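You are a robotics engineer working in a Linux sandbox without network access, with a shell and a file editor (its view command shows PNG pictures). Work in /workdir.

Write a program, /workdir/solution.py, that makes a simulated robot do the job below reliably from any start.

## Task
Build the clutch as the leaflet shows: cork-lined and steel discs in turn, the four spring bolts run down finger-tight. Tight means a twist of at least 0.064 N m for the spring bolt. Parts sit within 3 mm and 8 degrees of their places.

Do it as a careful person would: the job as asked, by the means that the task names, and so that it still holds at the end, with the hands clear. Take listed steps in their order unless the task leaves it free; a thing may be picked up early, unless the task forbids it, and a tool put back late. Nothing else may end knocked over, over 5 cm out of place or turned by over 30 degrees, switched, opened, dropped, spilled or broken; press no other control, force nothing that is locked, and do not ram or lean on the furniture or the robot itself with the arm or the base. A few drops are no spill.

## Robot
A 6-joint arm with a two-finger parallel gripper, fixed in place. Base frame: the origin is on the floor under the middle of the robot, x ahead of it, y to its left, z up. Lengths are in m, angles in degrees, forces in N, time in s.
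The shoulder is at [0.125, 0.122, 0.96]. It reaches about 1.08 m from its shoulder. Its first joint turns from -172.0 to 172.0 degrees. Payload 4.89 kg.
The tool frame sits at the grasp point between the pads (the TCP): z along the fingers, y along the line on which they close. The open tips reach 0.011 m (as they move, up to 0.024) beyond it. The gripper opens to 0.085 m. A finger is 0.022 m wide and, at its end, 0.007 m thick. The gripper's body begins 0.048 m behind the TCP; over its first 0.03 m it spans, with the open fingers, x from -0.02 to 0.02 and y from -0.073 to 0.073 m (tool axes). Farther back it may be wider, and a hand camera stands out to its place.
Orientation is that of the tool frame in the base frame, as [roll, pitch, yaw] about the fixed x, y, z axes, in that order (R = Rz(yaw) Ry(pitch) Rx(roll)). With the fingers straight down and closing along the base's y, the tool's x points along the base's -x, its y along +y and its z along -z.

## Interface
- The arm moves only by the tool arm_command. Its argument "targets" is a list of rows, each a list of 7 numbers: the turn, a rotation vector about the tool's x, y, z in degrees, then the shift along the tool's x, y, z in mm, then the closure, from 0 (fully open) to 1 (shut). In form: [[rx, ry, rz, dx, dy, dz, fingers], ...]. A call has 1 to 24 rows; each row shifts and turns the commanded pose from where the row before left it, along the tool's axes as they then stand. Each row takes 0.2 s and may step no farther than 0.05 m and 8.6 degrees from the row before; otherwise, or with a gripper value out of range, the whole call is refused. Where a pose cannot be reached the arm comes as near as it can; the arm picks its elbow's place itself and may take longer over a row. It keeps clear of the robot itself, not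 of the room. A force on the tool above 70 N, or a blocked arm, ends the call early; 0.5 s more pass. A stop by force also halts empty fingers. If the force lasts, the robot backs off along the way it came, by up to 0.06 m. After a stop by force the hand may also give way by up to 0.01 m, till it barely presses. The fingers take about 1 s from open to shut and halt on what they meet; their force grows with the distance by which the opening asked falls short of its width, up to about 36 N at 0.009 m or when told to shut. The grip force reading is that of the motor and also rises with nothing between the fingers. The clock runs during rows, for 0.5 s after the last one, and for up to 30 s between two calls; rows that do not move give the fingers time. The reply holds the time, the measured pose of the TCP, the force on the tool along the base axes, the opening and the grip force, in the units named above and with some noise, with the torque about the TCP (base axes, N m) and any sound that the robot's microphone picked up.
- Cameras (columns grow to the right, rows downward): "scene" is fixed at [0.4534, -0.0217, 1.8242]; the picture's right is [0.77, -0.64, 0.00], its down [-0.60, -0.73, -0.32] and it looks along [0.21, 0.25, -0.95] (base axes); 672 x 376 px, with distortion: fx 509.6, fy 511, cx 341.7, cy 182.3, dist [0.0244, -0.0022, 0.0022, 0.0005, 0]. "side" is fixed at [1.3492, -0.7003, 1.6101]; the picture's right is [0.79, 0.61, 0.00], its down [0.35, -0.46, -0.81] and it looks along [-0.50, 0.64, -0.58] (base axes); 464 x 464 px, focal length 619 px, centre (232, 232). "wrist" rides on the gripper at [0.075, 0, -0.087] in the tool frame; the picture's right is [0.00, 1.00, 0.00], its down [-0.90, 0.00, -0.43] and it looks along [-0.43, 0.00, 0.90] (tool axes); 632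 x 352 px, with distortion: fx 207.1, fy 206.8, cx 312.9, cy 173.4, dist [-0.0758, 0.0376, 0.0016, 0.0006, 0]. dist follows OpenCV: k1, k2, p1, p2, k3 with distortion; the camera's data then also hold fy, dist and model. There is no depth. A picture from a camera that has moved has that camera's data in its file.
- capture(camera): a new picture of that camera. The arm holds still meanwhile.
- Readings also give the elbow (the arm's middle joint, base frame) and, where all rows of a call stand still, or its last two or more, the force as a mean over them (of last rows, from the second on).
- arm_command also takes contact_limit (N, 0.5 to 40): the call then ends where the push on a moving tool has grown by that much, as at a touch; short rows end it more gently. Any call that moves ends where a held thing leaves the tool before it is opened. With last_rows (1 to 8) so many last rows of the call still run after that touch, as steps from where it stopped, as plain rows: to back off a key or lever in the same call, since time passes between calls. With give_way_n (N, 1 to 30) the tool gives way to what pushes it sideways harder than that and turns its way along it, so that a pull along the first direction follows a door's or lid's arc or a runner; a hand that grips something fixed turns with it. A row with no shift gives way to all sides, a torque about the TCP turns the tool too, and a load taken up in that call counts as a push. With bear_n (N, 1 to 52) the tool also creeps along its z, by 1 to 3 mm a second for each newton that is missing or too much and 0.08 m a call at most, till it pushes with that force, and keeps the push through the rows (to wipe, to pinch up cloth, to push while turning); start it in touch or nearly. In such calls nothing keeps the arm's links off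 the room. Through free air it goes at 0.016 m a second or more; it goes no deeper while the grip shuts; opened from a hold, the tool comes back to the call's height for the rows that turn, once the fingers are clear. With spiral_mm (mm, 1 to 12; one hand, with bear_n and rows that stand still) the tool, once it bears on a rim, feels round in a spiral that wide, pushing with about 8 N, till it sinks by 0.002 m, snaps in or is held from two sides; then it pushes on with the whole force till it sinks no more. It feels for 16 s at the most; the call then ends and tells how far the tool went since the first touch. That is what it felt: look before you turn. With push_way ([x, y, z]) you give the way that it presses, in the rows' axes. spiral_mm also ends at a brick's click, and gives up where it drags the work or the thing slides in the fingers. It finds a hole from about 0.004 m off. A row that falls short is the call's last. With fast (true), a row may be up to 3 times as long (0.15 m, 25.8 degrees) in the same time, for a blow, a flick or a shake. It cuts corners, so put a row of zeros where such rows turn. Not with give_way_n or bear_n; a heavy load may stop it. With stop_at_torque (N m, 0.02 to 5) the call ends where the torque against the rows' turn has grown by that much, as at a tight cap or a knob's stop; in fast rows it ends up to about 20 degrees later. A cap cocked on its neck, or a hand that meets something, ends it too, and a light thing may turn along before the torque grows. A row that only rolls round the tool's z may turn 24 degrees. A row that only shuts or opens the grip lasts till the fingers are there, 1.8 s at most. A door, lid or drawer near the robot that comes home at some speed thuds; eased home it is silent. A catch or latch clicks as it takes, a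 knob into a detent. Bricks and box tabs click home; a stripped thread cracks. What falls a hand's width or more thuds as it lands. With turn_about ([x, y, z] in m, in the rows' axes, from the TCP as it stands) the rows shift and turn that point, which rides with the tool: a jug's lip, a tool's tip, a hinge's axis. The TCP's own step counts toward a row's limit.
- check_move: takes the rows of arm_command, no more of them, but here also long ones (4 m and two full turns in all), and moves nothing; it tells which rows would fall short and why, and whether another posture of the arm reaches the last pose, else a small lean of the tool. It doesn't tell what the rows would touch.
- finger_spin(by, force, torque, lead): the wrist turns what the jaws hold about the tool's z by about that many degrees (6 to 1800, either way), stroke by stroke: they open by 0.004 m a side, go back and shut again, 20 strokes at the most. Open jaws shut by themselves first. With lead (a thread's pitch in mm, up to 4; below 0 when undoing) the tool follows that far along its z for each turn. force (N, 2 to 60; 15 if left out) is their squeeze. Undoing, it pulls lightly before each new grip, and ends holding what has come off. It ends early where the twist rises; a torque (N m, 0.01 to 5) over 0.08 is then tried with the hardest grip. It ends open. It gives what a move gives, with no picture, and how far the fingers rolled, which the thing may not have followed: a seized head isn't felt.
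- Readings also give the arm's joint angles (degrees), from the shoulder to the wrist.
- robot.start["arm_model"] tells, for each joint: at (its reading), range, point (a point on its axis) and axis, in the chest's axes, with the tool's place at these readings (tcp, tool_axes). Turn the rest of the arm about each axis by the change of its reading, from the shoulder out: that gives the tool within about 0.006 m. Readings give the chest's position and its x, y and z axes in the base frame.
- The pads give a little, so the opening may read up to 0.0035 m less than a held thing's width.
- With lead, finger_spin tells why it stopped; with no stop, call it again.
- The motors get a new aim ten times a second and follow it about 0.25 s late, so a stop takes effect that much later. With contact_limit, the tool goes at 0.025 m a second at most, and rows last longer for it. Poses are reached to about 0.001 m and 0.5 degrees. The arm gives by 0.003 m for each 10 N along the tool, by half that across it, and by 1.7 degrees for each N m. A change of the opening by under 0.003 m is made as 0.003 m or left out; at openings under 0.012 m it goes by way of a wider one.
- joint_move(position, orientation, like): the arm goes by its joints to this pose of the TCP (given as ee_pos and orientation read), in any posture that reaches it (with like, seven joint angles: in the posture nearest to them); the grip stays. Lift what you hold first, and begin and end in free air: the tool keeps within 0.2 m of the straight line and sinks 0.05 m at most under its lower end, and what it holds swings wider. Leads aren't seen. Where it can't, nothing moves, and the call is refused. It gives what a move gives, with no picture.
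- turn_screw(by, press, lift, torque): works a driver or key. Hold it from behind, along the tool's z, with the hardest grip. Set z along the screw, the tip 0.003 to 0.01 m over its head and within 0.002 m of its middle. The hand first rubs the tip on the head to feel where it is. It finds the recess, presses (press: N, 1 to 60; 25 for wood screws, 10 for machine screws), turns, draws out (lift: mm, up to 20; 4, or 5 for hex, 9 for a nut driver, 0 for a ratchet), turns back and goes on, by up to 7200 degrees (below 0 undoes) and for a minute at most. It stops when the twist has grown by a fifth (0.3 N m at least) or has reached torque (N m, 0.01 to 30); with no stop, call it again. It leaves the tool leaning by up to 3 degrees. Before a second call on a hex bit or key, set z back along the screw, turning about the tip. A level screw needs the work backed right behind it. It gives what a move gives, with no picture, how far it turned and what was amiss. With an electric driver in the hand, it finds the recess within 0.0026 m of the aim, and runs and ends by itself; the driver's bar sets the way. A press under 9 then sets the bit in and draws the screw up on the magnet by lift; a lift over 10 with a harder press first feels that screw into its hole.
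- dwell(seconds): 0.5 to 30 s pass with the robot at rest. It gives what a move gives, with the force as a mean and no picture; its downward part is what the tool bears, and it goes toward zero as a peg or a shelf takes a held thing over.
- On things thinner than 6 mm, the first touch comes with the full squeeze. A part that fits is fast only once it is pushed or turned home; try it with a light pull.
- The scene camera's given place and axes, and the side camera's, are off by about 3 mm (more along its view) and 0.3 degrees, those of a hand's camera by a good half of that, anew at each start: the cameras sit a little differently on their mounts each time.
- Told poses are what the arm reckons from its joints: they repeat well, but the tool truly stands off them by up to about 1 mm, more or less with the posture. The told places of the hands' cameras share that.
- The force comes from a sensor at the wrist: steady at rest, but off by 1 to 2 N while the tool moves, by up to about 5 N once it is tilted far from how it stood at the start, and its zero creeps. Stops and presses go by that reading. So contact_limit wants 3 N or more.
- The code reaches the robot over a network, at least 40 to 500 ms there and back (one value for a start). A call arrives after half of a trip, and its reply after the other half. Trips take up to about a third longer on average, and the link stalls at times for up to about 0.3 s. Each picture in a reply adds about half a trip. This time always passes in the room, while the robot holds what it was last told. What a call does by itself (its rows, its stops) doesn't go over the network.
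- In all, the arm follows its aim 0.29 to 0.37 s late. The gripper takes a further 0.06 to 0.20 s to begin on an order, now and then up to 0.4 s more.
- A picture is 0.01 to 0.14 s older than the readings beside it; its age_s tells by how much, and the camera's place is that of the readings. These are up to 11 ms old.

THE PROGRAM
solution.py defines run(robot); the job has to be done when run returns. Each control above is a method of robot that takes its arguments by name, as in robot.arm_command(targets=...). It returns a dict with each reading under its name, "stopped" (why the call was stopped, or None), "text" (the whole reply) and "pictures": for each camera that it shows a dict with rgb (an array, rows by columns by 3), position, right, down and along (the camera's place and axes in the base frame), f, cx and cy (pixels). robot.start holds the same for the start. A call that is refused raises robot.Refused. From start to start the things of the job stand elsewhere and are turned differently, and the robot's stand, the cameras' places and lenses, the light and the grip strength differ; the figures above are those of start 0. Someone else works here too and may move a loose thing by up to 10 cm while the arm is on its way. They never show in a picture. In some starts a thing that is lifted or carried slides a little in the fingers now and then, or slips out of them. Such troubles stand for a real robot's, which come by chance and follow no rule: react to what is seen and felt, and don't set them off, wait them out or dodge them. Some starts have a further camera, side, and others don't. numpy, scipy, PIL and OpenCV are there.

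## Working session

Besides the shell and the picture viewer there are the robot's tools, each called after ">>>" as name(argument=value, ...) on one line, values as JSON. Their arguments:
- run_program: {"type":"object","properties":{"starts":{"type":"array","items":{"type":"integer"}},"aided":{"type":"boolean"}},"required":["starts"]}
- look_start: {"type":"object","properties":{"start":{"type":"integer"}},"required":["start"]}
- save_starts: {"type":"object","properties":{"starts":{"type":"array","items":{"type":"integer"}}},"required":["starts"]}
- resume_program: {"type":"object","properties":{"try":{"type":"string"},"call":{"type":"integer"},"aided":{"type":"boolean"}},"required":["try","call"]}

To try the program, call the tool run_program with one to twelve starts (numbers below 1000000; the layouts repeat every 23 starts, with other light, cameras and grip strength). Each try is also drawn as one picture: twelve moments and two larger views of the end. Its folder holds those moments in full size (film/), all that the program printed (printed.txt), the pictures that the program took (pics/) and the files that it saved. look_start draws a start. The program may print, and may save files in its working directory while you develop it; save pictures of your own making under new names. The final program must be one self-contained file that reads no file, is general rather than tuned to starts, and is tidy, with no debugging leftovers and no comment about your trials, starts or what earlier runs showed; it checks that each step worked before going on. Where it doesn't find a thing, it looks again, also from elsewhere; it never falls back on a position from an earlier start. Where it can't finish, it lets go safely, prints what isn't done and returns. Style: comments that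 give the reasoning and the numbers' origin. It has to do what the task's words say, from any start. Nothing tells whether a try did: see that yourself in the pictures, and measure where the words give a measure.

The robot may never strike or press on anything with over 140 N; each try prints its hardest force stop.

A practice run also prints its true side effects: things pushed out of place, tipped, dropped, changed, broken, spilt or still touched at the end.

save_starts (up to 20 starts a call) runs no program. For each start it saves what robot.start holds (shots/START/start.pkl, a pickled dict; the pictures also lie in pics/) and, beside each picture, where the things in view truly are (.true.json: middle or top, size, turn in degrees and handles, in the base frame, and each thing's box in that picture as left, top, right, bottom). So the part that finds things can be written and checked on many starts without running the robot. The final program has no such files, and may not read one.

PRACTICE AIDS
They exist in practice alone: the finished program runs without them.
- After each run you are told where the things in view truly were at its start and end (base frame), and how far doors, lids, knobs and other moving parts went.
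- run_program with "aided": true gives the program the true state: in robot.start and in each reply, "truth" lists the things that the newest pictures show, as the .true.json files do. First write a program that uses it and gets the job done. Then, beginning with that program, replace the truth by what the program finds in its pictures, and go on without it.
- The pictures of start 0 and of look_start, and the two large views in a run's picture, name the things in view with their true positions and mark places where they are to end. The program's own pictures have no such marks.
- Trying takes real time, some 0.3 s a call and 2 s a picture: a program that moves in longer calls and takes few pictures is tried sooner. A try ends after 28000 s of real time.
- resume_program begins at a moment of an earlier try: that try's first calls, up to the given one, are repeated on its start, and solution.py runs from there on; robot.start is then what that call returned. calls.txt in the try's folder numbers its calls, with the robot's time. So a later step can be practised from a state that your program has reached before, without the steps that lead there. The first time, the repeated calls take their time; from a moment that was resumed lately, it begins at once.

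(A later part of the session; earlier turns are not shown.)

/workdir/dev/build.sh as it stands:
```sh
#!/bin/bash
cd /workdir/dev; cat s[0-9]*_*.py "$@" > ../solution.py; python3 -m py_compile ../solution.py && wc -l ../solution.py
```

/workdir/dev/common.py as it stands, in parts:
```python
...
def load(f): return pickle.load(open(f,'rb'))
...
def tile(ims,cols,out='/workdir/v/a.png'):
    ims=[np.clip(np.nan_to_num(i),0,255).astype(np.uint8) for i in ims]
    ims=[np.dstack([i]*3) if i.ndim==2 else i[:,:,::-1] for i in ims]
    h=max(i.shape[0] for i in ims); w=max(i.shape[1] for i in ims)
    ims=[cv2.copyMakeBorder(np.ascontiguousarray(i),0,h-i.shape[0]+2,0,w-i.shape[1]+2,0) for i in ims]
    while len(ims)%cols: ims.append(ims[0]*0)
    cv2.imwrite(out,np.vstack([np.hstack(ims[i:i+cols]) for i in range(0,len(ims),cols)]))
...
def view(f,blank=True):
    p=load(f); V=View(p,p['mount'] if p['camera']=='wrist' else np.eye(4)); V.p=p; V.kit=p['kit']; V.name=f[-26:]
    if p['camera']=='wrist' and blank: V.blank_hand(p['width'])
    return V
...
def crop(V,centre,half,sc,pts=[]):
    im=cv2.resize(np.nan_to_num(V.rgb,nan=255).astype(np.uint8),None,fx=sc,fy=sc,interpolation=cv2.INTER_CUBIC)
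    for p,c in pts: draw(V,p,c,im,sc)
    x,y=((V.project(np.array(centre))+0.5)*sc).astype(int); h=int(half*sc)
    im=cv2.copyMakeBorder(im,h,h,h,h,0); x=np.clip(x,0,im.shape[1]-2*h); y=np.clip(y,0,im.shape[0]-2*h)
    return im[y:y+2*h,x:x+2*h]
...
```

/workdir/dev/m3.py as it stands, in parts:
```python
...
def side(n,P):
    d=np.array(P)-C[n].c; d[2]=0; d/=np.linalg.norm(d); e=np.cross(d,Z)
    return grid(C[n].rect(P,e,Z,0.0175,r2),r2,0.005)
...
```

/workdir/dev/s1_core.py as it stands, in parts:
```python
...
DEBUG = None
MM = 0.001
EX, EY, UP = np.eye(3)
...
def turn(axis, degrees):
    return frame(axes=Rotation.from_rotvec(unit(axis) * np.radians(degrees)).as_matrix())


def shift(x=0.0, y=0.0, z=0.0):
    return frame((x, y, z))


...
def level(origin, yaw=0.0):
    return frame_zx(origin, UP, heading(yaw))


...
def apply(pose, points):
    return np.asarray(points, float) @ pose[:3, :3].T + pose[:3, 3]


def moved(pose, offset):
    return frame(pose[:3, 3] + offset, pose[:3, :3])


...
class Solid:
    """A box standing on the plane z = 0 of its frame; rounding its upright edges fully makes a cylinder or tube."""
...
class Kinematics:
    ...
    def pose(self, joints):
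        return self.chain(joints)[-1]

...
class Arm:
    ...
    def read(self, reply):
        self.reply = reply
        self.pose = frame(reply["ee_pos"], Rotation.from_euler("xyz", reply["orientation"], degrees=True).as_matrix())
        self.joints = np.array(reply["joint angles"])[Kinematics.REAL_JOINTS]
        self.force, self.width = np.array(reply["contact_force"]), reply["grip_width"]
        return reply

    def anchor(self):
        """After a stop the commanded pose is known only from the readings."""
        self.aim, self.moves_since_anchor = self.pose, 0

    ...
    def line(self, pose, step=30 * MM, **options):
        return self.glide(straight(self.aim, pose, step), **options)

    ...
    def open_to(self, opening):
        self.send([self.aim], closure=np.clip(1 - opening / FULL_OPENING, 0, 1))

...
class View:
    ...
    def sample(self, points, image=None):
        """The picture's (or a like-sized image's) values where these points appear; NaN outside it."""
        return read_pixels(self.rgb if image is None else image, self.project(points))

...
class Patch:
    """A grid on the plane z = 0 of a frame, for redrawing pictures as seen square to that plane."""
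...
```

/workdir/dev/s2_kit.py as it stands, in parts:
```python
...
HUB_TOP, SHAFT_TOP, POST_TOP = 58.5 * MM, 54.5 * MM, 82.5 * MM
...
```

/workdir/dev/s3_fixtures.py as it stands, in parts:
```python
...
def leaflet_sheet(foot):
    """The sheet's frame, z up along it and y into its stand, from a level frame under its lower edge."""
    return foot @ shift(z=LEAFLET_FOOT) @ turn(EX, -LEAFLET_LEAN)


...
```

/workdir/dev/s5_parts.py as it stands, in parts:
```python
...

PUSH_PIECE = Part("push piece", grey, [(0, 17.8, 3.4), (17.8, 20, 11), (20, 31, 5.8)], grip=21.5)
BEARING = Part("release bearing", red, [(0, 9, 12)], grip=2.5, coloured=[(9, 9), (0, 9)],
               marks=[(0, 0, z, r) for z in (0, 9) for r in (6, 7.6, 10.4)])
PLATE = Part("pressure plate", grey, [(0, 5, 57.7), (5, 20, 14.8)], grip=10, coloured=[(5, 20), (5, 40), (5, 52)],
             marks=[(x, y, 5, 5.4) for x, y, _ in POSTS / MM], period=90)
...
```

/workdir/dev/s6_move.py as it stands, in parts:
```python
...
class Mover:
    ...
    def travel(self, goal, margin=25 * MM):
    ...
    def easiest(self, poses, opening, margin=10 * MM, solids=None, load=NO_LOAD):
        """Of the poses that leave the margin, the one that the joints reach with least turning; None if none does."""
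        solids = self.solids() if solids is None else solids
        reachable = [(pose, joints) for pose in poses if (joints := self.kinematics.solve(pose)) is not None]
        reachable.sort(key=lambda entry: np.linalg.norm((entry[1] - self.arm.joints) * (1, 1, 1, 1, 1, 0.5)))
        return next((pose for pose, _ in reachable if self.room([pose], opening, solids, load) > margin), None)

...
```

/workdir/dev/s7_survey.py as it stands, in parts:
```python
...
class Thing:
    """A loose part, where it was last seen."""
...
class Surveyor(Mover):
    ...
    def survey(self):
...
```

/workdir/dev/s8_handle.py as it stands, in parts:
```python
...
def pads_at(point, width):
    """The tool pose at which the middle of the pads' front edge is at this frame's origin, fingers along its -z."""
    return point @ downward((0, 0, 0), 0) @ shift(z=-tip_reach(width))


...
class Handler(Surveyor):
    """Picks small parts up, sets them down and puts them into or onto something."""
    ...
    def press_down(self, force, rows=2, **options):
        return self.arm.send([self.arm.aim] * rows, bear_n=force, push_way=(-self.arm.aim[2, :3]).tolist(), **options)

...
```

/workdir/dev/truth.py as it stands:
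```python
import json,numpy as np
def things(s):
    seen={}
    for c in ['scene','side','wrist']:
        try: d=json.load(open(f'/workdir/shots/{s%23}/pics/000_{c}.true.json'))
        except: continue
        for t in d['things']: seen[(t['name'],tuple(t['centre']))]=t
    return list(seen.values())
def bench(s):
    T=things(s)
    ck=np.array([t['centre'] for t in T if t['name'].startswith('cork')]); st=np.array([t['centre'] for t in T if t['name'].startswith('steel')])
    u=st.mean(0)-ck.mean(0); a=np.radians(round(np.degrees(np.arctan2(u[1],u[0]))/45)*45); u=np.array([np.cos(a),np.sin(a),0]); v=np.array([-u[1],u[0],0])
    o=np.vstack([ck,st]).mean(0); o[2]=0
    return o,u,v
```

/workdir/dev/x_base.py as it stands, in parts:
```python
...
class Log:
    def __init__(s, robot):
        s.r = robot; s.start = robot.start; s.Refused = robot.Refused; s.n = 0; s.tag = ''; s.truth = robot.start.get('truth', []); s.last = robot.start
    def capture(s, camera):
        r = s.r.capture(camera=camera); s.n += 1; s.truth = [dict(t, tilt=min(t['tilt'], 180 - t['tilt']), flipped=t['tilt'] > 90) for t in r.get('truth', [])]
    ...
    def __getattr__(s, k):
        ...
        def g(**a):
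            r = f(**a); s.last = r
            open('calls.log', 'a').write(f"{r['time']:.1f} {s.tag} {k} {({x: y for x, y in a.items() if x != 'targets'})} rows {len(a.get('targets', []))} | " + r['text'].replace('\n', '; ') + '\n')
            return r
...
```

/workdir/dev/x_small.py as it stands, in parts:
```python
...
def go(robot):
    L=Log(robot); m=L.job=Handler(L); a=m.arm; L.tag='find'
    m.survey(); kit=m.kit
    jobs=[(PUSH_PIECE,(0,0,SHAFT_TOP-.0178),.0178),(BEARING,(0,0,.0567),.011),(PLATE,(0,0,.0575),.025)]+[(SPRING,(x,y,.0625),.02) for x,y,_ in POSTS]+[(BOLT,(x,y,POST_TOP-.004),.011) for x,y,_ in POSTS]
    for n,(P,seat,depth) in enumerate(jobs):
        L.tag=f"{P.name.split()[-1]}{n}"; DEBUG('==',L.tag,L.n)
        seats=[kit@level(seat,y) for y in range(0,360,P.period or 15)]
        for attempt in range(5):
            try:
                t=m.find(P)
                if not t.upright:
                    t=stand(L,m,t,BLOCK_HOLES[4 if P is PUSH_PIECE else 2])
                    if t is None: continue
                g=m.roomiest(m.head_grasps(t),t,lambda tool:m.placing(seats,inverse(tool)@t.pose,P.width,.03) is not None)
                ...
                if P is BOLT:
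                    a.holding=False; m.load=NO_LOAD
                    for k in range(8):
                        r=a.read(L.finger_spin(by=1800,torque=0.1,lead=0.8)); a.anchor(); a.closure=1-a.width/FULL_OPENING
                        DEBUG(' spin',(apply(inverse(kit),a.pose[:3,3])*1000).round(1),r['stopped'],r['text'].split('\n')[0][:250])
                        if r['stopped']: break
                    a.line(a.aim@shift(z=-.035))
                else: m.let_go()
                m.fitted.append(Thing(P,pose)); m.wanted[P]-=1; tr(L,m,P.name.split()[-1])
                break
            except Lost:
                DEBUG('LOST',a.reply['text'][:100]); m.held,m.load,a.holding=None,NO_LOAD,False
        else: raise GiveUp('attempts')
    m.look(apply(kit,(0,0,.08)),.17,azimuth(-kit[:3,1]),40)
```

>>> resume_program(try="016_start0", call=90, aided=true)

```text
start 0: the program ran to its end; ended at 201 s after 26 calls; force stops 0; side effects: none; picture: runs/019_start0/film.png
truly, at the start (base frame, m): cork-lined disc middle [0.392, 0.463, 0.819], turned 45.0 degrees; steel disc middle [0.499, 0.357, 0.818], turned 135.0 degrees; cork-lined disc middle [0.414, 0.442, 0.819], turned 45.0 degrees; steel disc middle [0.52, 0.336, 0.818], turned 135.0 degrees; cork-lined disc middle [0.435, 0.421, 0.819], turned 45.0 degrees; steel disc middle [0.541, 0.315, 0.818], turned 135.0 degrees; cork-lined disc middle [0.456, 0.4, 0.819], turned 45.0 degrees; steel disc middle [0.562, 0.294, 0.818], turned -45.0 degrees; cork-lined disc middle [0.477, 0.378, 0.819], turned 45.0 degrees; push piece middle [0.927, -0.165, 0.765], turned 24.0 degrees; release bearing middle [0.869, -0.216, 0.754], turned 91.0 degrees; pressure plate middle [0.851, 0.079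, 0.76], turned -44.0 degrees; clutch spring middle [0.921, 0.137, 0.763], turned 102.0 degrees; clutch spring middle [0.887, -0.118, 0.763], turned -145.0 degrees; clutch spring middle [0.518, 0.161, 0.763], turned 2.0 degrees; clutch spring middle [0.983, -0.128, 0.763], turned -7.0 degrees
truly, at the end (base frame, m): cork-lined disc middle [0.392, 0.463, 0.819], turned 45.0 degrees; steel disc middle [0.499, 0.357, 0.818], turned 135.0 degrees; cork-lined disc middle [0.414, 0.442, 0.819], turned 45.0 degrees; steel disc middle [0.52, 0.336, 0.818], turned 135.0 degrees; cork-lined disc middle [0.435, 0.421, 0.819], turned 45.0 degrees; steel disc middle [0.541, 0.315, 0.818], turned 135.0 degrees; cork-lined disc middle [0.456, 0.4, 0.819], turned 45.0 degrees; steel disc middle [0.562, 0.294, 0.818], turned -45.0 degrees; cork-lined disc middle [0.477, 0.378, 0.819], turned 45.0 degrees; push piece middle [0.682, 0.202, 0.805], turned 55.0 degrees; release bearing middle [0.682, 0.202, 0.813], turned 106.0 degrees; pressure plate middle [0.851, 0.079, 0.76], turned -44.0 degrees; clutch spring middle [0.921, 0.137, 0.763], turned 102.0 degrees; clutch spring middle [0.887, -0.118, 0.763], turned -145.0 degrees; clutch spring middle [0.518, 0.161, 0.763], turned 2.0 degrees; clutch spring middle [0.983, -0.128, 0.763], turned -7.0 degrees
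[('push ', [-0.0, 0.2, 55.0], 0, 100), ('relea', [-0.0, 0.2, 70.0], 1, 152)]
10 None 75.1 [-2.4 -0.5 11.4] [('push ', [-0.0, 0.2, 55.0], 0, 100), ('relea', [-0.0, 0.2, 70.0], 1, 152)] False
20 None 73.5 [-1.  -0.5 18.5] [('push ', [-0.0, 0.2, 55.0], 0, 100), ('relea', [0.7, 0.9, 68.0], 0, 152)] False
30 None 68.3 [-4.9 -3.1 28.8] [('push ', [-0.0, 0.2, 54.0], 0, 100), ('relea', [0.7, 0.9, 63.0], 0, 152)] False
45 None 68.3 [-8.7 -3.9 44.1] [('push ', [-0.0, 0.2, 54.0], 0, 100), ('relea', [0.7, 0.9, 63.0], 0, 152)] False
[('push ', [-0.8, 0.9, 55.0], 0, 100), ('relea', [-0.8, 0.9, 63.0], 0, 151)]
```

```bash
cd /workdir; ls runs/019_start0/*.pkl; cat > dev/t_a.py <<'E'
from common import *
ims=[]
for f in sorted(glob.glob('/workdir/runs/019_start0/c*side.pkl')):
    V=view(f,False); ims.append(crop(V,apply(V.kit,(0,0,.064)),40,5)[::-1,::-1])
for f in sorted(glob.glob('/workdir/runs/019_start0/c*leaf.pkl'))[:4]:
    V=view(f,False); S=leaflet_sheet(V.p['fix']['leaflet'])
    P=Patch(S@shift(.13,0,.11)@turn(EX,90),.08,.04,.0002); ims.append(V.sample(P.points)[::-1])
tile(ims,2)
E
cd dev; python3 t_a.py
```

```text
runs/019_start0/c001_side.pkl
runs/019_start0/c002_leaf.pkl
runs/019_start0/c003_leaf.pkl
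runs/019_start0/c004_leaf.pkl
runs/019_start0/c005_press.pkl
runs/019_start0/c006_press.pkl
runs/019_start0/c007_press.pkl
runs/019_start0/c008_press.pkl
runs/019_start0/c009_side.pkl
```

View /workdir/v/a.png

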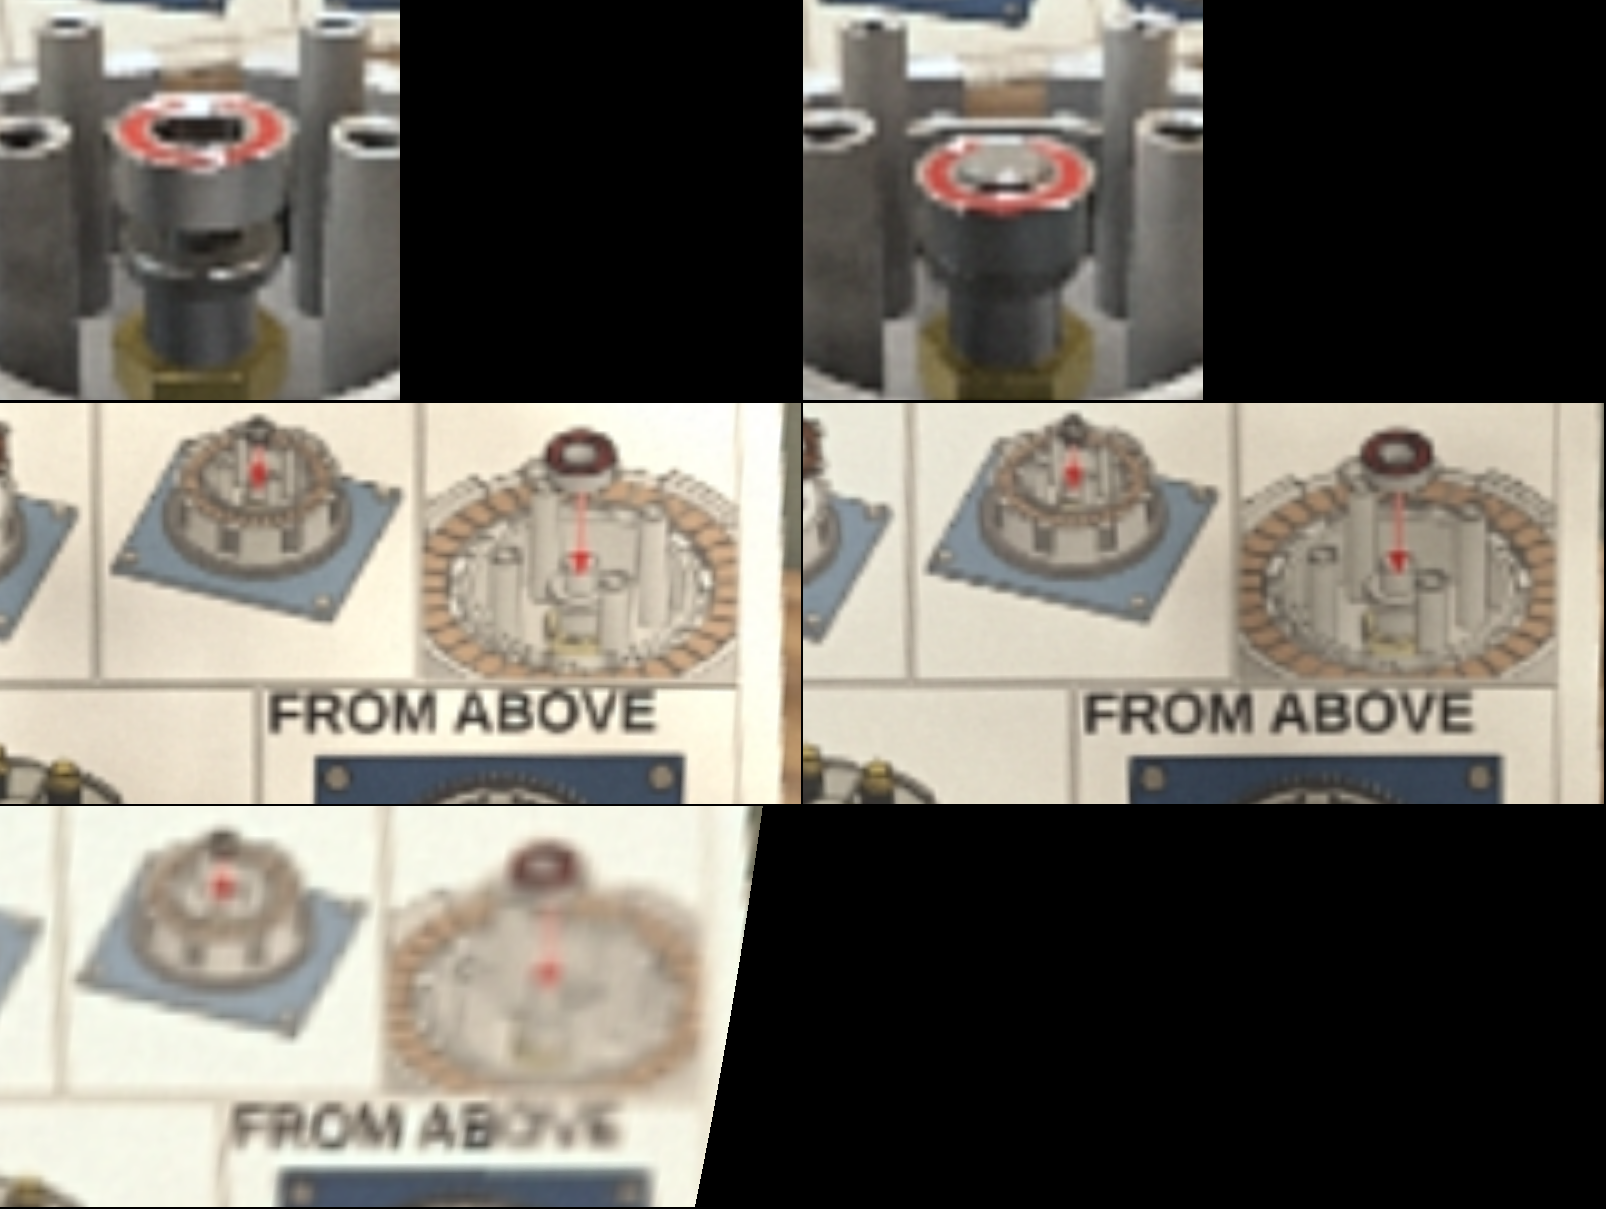

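```bash
cd /workdir/dev
python3 - <<'E'
s=open('s5_parts.py').read()
s=s.replace("[(0, 17.8, 3.4), (17.8, 20, 11), (20, 31, 5.8)], grip=21.5","[(0, 15.5, 3.4), (15.5, 19.5, 11), (19.5, 30.5, 6)], grip=21")
s=s.replace("(5, 20, 14.8)]","(5, 20, 15.5)]")
open('s5_parts.py','w').write(s)
s=open('x_small.py').read()
s=s.replace("(0,0,SHAFT_TOP-.0178),.0178),(BEARING,(0,0,.0567),.011)","(0,0,SHAFT_TOP-.0155),.0155),(BEARING,(0,0,.066),.004)")
s=s.replace('''    L=Log(robot); m=L.job=Handler(L); a=m.arm; L.tag='find'
    m.survey(); kit=m.kit
''','''    L,m,a,first=begin(robot,Handler); kit=m.kit
''')
s=s.replace('''        L.tag=f"{P''','''        if n<first: continue
        save_state(L,m,n)
        L.tag=f"{P''')
s=s.replace('''                m.fitted.append''','''                if P is BEARING:
                    a.open_to(.013); G=m.easiest([pads_at(kit@level((0,0,.075),y),.013) for y in (0,90,180,270)],.013,1*MM)
                    m.travel(moved(G,.01*UP),5*MM); a.line(G,step=4*MM,contact_limit=4); m.press_down(45,rows=12); a.anchor(); DEBUG('pressed',(a.pose[2,3]-G[2,3])*1000+75,a.force)
                    a.line(moved(a.aim,.04*UP)); pose=kit@shift(z=.0585)
                m.fitted.append''')
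open('x_small.py','w').write(s)
E
cat >> x_base.py <<'E'
def save_state(L,m,n):
    parts={k:v for k,v in globals().items() if isinstance(v,Part)}; nm={v:k for k,v in parts.items()}
    S={k:v for k,v in m.__dict__.items() if k in('kit','mount','bench','rack','block','leaflet','racked')}
    S['top']=(m.top.pose,*m.top.half,m.top.height); S['wanted']={nm[p]:c for p,c in m.wanted.items()}
    for k in ('loose','fitted'): S[k]=[(nm[t.part],t.pose,t.match) for t in getattr(m,k)]
    S['n']=n; S['time']=L.now; S['closure']=m.arm.closure; S['aim']=m.arm.aim; S['ee']=L.last['ee_pos']
    pickle.dump(S,open(f'state{n}.pkl','wb')); open('states.txt','a').write(f'{n} {L.now}\n')
def begin(robot,cls):
    import glob
    L=Log(robot); m=L.job=cls(L); np.set_printoptions(suppress=True,precision=2)
    if robot.start['time']<1:
        L.tag='find'; m.survey(); return L,m,m.arm,0
    for f in sorted(glob.glob('/workdir/runs/*/state[0-9]*.pkl'))[::-1]:
        S=pickle.load(open(f,'rb'))
        if abs(S['time']-robot.start['time'])<.3 and np.abs(np.subtract(S['ee'],robot.start.get('ee_pos',S['ee']))).max()<.001: break
    else: raise SystemExit('no state')
    G=globals(); m.top=Solid(*S.pop('top')); m.wanted={G[k]:c for k,c in S.pop('wanted').items()}
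    for k in ('loose','fitted'): setattr(m,k,[Thing(G[p],q,r) for p,q,r in S.pop(k)])
    m.arm.closure=S.pop('closure'); m.arm.aim=S.pop('aim'); m.__dict__.update(S)
    return L,m,m.arm,S['n']
E
python3 - <<'E'
s=open('/workdir/dev/x_base.py').read()
s=s.replace("s.last = robot.start\n","s.last = robot.start; s.now = robot.start['time']\n",1).replace("r = f(**a); s.last = r","r = f(**a); s.last = r; s.now = r['time']")
open('/workdir/dev/x_base.py','w').write(s)
E
cat > calls.py <<'E'
import sys
d='/workdir/runs/'+sys.argv[1]; C=[l.split() for l in open(d+'/calls.txt')]
for l in open(d+'/states.txt'):
    n,t=l.split(); print(n,[c[0] for c in C if len(c)>3 and c[3]!='capture' and abs(float(c[1])-float(t))<.06],end='; ')
print()
E
./build.sh x_base.py x_small.py
```

```text
1502 ../solution.py
```

>>> run_program(starts=[0,14], aided=true)

```text
start 0: the program ran to its end; ended at 313 s after 189 calls; force stops 0; side effects: none; picture: runs/020_start0/film.png
truly, at the start (base frame, m): cork-lined disc middle [0.392, 0.463, 0.819], turned 45.0 degrees; steel disc middle [0.499, 0.357, 0.818], turned 135.0 degrees; cork-lined disc middle [0.414, 0.442, 0.819], turned 45.0 degrees; steel disc middle [0.52, 0.336, 0.818], turned 135.0 degrees; cork-lined disc middle [0.435, 0.421, 0.819], turned 45.0 degrees; steel disc middle [0.541, 0.315, 0.818], turned 135.0 degrees; cork-lined disc middle [0.456, 0.4, 0.819], turned 45.0 degrees; steel disc middle [0.562, 0.294, 0.818], turned -45.0 degrees; cork-lined disc middle [0.477, 0.378, 0.819], turned 45.0 degrees; push piece middle [0.927, -0.165, 0.765], turned 24.0 degrees; release bearing middle [0.869, -0.216, 0.754], turned 91.0 degrees; pressure plate middle [0.851, 0.079, 0.76], turned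 -44.0 degrees; clutch spring middle [0.921, 0.137, 0.763], turned 102.0 degrees; clutch spring middle [0.887, -0.118, 0.763], turned -145.0 degrees; clutch spring middle [0.518, 0.161, 0.763], turned 2.0 degrees; clutch spring middle [0.983, -0.128, 0.763], turned -7.0 degrees
truly, at the end (base frame, m): cork-lined disc middle [0.392, 0.463, 0.819], turned 45.0 degrees; steel disc middle [0.499, 0.357, 0.818], turned 135.0 degrees; cork-lined disc middle [0.414, 0.442, 0.819], turned 45.0 degrees; steel disc middle [0.52, 0.336, 0.818], turned 135.0 degrees; cork-lined disc middle [0.435, 0.421, 0.819], turned 45.0 degrees; steel disc middle [0.541, 0.315, 0.818], turned 135.0 degrees; cork-lined disc middle [0.456, 0.4, 0.819], turned 45.0 degrees; steel disc middle [0.562, 0.294, 0.818], turned -45.0 degrees; cork-lined disc middle [0.477, 0.378, 0.819], turned 45.0 degrees; push piece middle [0.682, 0.201, 0.805], turned 54.0 degrees; release bearing middle [0.682, 0.201, 0.813], turned 106.0 degrees; pressure plate middle [0.682, 0.201, 0.818], turned -45.0 degrees; clutch spring middle [0.711, 0.202, 0.826], turned 57.0 degrees; clutch spring middle [0.887, -0.118, 0.763], turned -145.0 degrees; clutch spring middle [0.683, 0.23, 0.826], turned 32.0 degrees; clutch spring middle [0.654, 0.202, 0.826], turned -37.0 degrees
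END GiveUp('no grasp')

start 14: the program ran to its end; ended at 457 s after 289 calls; force stops 1, the hardest at 70 N; side effects: none; picture: runs/020_start14/film.png
truly, at the start (base frame, m): cork-lined disc middle [0.357, 0.499, 0.819], turned 45.0 degrees; steel disc middle [0.463, 0.392, 0.818], turned 135.0 degrees; cork-lined disc middle [0.378, 0.477, 0.819], turned 45.0 degrees; steel disc middle [0.484, 0.371, 0.818], turned 135.0 degrees; cork-lined disc middle [0.4, 0.456, 0.819], turned 45.0 degrees; steel disc middle [0.506, 0.35, 0.818], turned 135.0 degrees; cork-lined disc middle [0.421, 0.435, 0.819], turned 45.0 degrees; steel disc middle [0.527, 0.329, 0.818], turned -45.0 degrees; cork-lined disc middle [0.442, 0.414, 0.819], turned 45.0 degrees; push piece middle [0.751, 0.257, 0.765], turned 136.0 degrees; release bearing middle [0.769, 0.126, 0.754], turned 25.0 degrees; pressure plate middle [0.972, 0.143, 0.76], turned 153.0 degrees; clutch spring middle [0.951, -0.024, 0.763], turned -103.0 degrees; clutch spring middle [0.487, 0.198, 0.763], turned 102.0 degrees; clutch spring middle [0.929, -0.065, 0.763], turned -128.0 degrees; clutch spring middle [0.576, 0.109, 0.763], turned -131.0 degrees
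truly, at the end (base frame, m): cork-lined disc middle [0.357, 0.499, 0.819], turned 45.0 degrees; steel disc middle [0.463, 0.392, 0.818], turned 135.0 degrees; cork-lined disc middle [0.378, 0.477, 0.819], turned 45.0 degrees; steel disc middle [0.484, 0.371, 0.818], turned 135.0 degrees; cork-lined disc middle [0.4, 0.456, 0.819], turned 45.0 degrees; steel disc middle [0.506, 0.35, 0.818], turned 135.0 degrees; cork-lined disc middle [0.421, 0.435, 0.819], turned 45.0 degrees; steel disc middle [0.527, 0.329, 0.818], turned -45.0 degrees; cork-lined disc middle [0.442, 0.414, 0.819], turned 45.0 degrees; push piece middle [0.647, 0.237, 0.805], turned 136.0 degrees; release bearing middle [0.648, 0.237, 0.813], turned 9.0 degrees; pressure plate middle [0.647, 0.237, 0.818], turned -135.0 degrees; clutch spring middle [0.646, 0.208, 0.826], turned -59.0 degrees; clutch spring middle [0.675, 0.237, 0.826], turned 27.0 degrees; clutch spring middle [0.619, 0.237, 0.826], turned -173.0 degrees; clutch spring middle [0.647, 0.265, 0.826], turned -101.0 degrees
END GiveUp('attempts')
```

```bash
cd /workdir/runs; cat > ../dev/out.sh <<'E'
#!/bin/bash
for d in /workdir/runs/$1*; do echo "#### $(basename $d)"; tail -n +${2:-1} $d/out.txt | sed -E 's/stopped in row [0-9]+: //; s/the force on the tool changed by as much as was asked/TOUCH/; s/; the commanded pose (now lies on the row.s line, as far along as the tool got|is now the measured one)//; s/ +/ /g' | cut -c1-${3:-170}; done
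E
chmod +x ../dev/out.sh; ../dev/out.sh 020 14
```

```text
#### 020_start0
insert release bearing TOUCH [ 0.3 -0.1 2.1] [0.1 0.2 0.5]
pressed 68.07735968023891 [-9.1 -3.1 44.1]
 truth release bearing [-0.1 0.2 63. ] 0 151
== plate2 38
inspect pressure plate [0.64 0.67 0.6 ] [205.5 32.5 10. ] 1.0
take pressure plate there 0.63 None width 31.0 0.0321 err [ 0.4 -0.3 0.4 -1.7 -1.7 1.7]
insert pressure plate TOUCH [-0. -0.3 0.6] [-0.1 0.2 -1.6]
 truth pressure plate [-0.1 0.2 68. ] 0 0
== spring3 45
inspect spring [0.61 0.54 0.59] [214.6 123.4 13. ] 1.0
take spring there 0.6 None width 16.6 0.0168 err [-0.2 0.5 0.5 1.7 1.7 -3.5]
insert spring TOUCH [0.2 0.1 0.6] [0. 0.3 0.4]
 truth clutch spring [19.7 21.4 76. ] 0 102
== spring4 52
inspect spring [0.62 0.58 0.6 ] [ -87.6 -144.6 13. ] 1.0
take spring there 0.64 None width 16.6 0.0168 err [-0.3 0.1 -0. -5.2 1.7 1.7]
insert spring TOUCH [ 0.3 -0.2 1.1] [ 0. -0.2 0.3]
 truth clutch spring [19.7 21.4 76. ] 0 102
 truth clutch spring [-19.9 21.3 76. ] 0 77
== spring5 59
inspect spring [0.61 0.6 0.61] [445.3 -19.3 13. ] 1.0
take spring there 0.6 None width 16.6 0.0168 err [-0.3 -0.3 -0.3 1.4 -1.7 -1.7]
insert spring TOUCH [-0.2 -0.1 0.1] [ 0.1 -0.2 0. ]
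 truth clutch spring [19.7 21.4 76. ] 0 102
 truth clutch spring [-19.9 21.3 76. ] 0 77
 truth clutch spring [-20.6 -19. 76. ] 0 8
== spring6 66
inspect spring [0.7 0.39 0.57] [371. -80.4 13. ] 1.0
#### 020_start14
insert release bearing TOUCH [-0.1 0.1 2.5] [ 0.3 0.1 -0.2]
pressed 68.45621682308472 [-0.8 -0.1 1.1]
 truth release bearing [ 0.3 0.9 62.3] 0 54
== plate2 39
inspect pressure plate [0.59 0.56 0.59] [295.7 163.9 10. ] 1.0
take pressure plate there 0.56 None width 31.0 0.032 err [ 0.1 -0.1 -0.9 0.2 -1.7 0.9]
insert pressure plate TOUCH [0.2 0.4 0.7] [0.2 0.8 0.3]
 truth pressure plate [-0.4 0.2 67.3] 0 -90
== spring3 46
inspect spring [0.59 0.57 0.58] [ -85.1 -141.1 13. ] 1.0
take spring there 0.59 None width 16.6 0.0168 err [-0.1 -0.4 -0. -1.7 0. -1.7]
insert spring TOUCH [-0.1 0.2 1.2] [-0.1 0.4 0. ]
 truth clutch spring [19.3 20. 75.3] 0 72
== spring4 53
inspect spring [0.59 0.55 0.55] [ 40.7 -140.6 13. ] 1.0
take spring there 0.58 None width 16.6 0.0168 err [-0.3 -0.2 -0.1 1.7 1.7 1.7]
insert spring TOUCH [-0.4 -0.3 1.2] [0. 0.2 0.1]
 truth clutch spring [19.3 20. 75.3] 0 72
 truth clutch spring [-20.3 19.9 75.3] 0 -56
== spring5 60
inspect spring [0.61 0.55 0.58] [413.1 -13.7 13. ] 1.0
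take spring there 0.62 None width 16.6 0.0168 err [-0.1 0.1 0.7 -1.7 -5.2 5.2]
insert spring TOUCH [0.3 0.3 0.5] [-0.3 0.1 0.1]
 truth clutch spring [19.3 20. 75.3] 0 72
 truth clutch spring [-20.2 -19.7 75.3] 0 -128
 truth clutch spring [-20.3 19.9 75.3] 0 -56
== spring6 67
inspect spring [0.68 0.54 0.56] [398.9 31.4 13. ] 1.0
take spring there 0.6 None width 16.6 0.0168 err [ 0.2 0.3 -0.8 0. -0. -1.7]
insert spring TOUCH [-0.3 -0.2 0.5] [-0.1 0.2 -0.2]
 truth clutch spring [ 19.4 -21. 75.3] 0 -14
 truth clutch spring [19.3 20. 75.3] 0 72
 truth clutch spring [-20.2 -19.7 75.3] 0 -128
 truth clutch spring [-20.3 19.9 75.3] 0 -56
== bolt7 74
inspect spring bolt [0.41 0.4 0.37] [146.6 -77.1 10. ] -0.32
take spring bolt there 0.39 None width 18.0 0.0188 err [-0.7 -0.4 -0.1 -1.7 -1.7 1. ]
inspect spring bolt [0.45 0.4 0.33] [146.4 -94.6 10. ] -0.32
take spring bolt there 0.4 None width 18.0 0.0188 err [ 0.5 -0.1 -0.2 0. -1.7 2.1]
inspect spring bolt [0.43 0.37 0.31] [146.9 -95.6 10. ] -0.32
take spring bolt there 0.38 None width 18.0 0.0188 err [ 0.1 0. -0.2 -0. -1.7 -1.3]
inspect spring bolt [0.44 0.38 0.36] [146.1 -95.4 10. ] -0.32
take spring bolt there 0.36 None width 18.0 0.0188 err [-0.2 0.1 -0. 1.7 -3.5 0.4]
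inspect spring bolt [0.44 0.37 0.3 ] [146.1 -95.3 10. ] -0.32
take spring bolt there 0.35 None width 18.0 0.0188 err [ 0.2 -0.2 -0.1 -0. -1.7 -1.5]
```

```bash
cd /workdir; wc -l dev/*.py; cat dev/build.sh
```

```text
     5 dev/calls.py
    42 dev/cam.py
    34 dev/common.py
    24 dev/kin.py
    44 dev/lib0.py
     8 dev/m1.py
    11 dev/m2.py
    16 dev/m3.py
     7 dev/m4.py
    18 dev/m5.py
   431 dev/s1_core.py
   126 dev/s2_kit.py
    82 dev/s3_fixtures.py
   115 dev/s4_discs.py
   160 dev/s5_parts.py
   123 dev/s6_move.py
   151 dev/s7_survey.py
   203 dev/s8_handle.py
    15 dev/show.py
     8 dev/t_a.py
    14 dev/t_cal.py
    13 dev/t_col.py
    22 dev/t_dims.py
    20 dev/t_fit.py
    11 dev/t_fix.py
    10 dev/t_kin.py
    11 dev/t_leaf.py
     5 dev/t_parts.py
    20 dev/t_ring.py
    15 dev/t_where.py
    14 dev/truth.py
    51 dev/x_base.py
    19 dev/x_close.py
    63 dev/x_disc.py
    16 dev/x_r1.py
    60 dev/x_small.py
    20 dev/x_survey.py
  2007 total
#!/bin/bash
cd /workdir/dev; cat s[0-9]*_*.py "$@" > ../solution.py; python3 -m py_compile ../solution.py && wc -l ../solution.py
```

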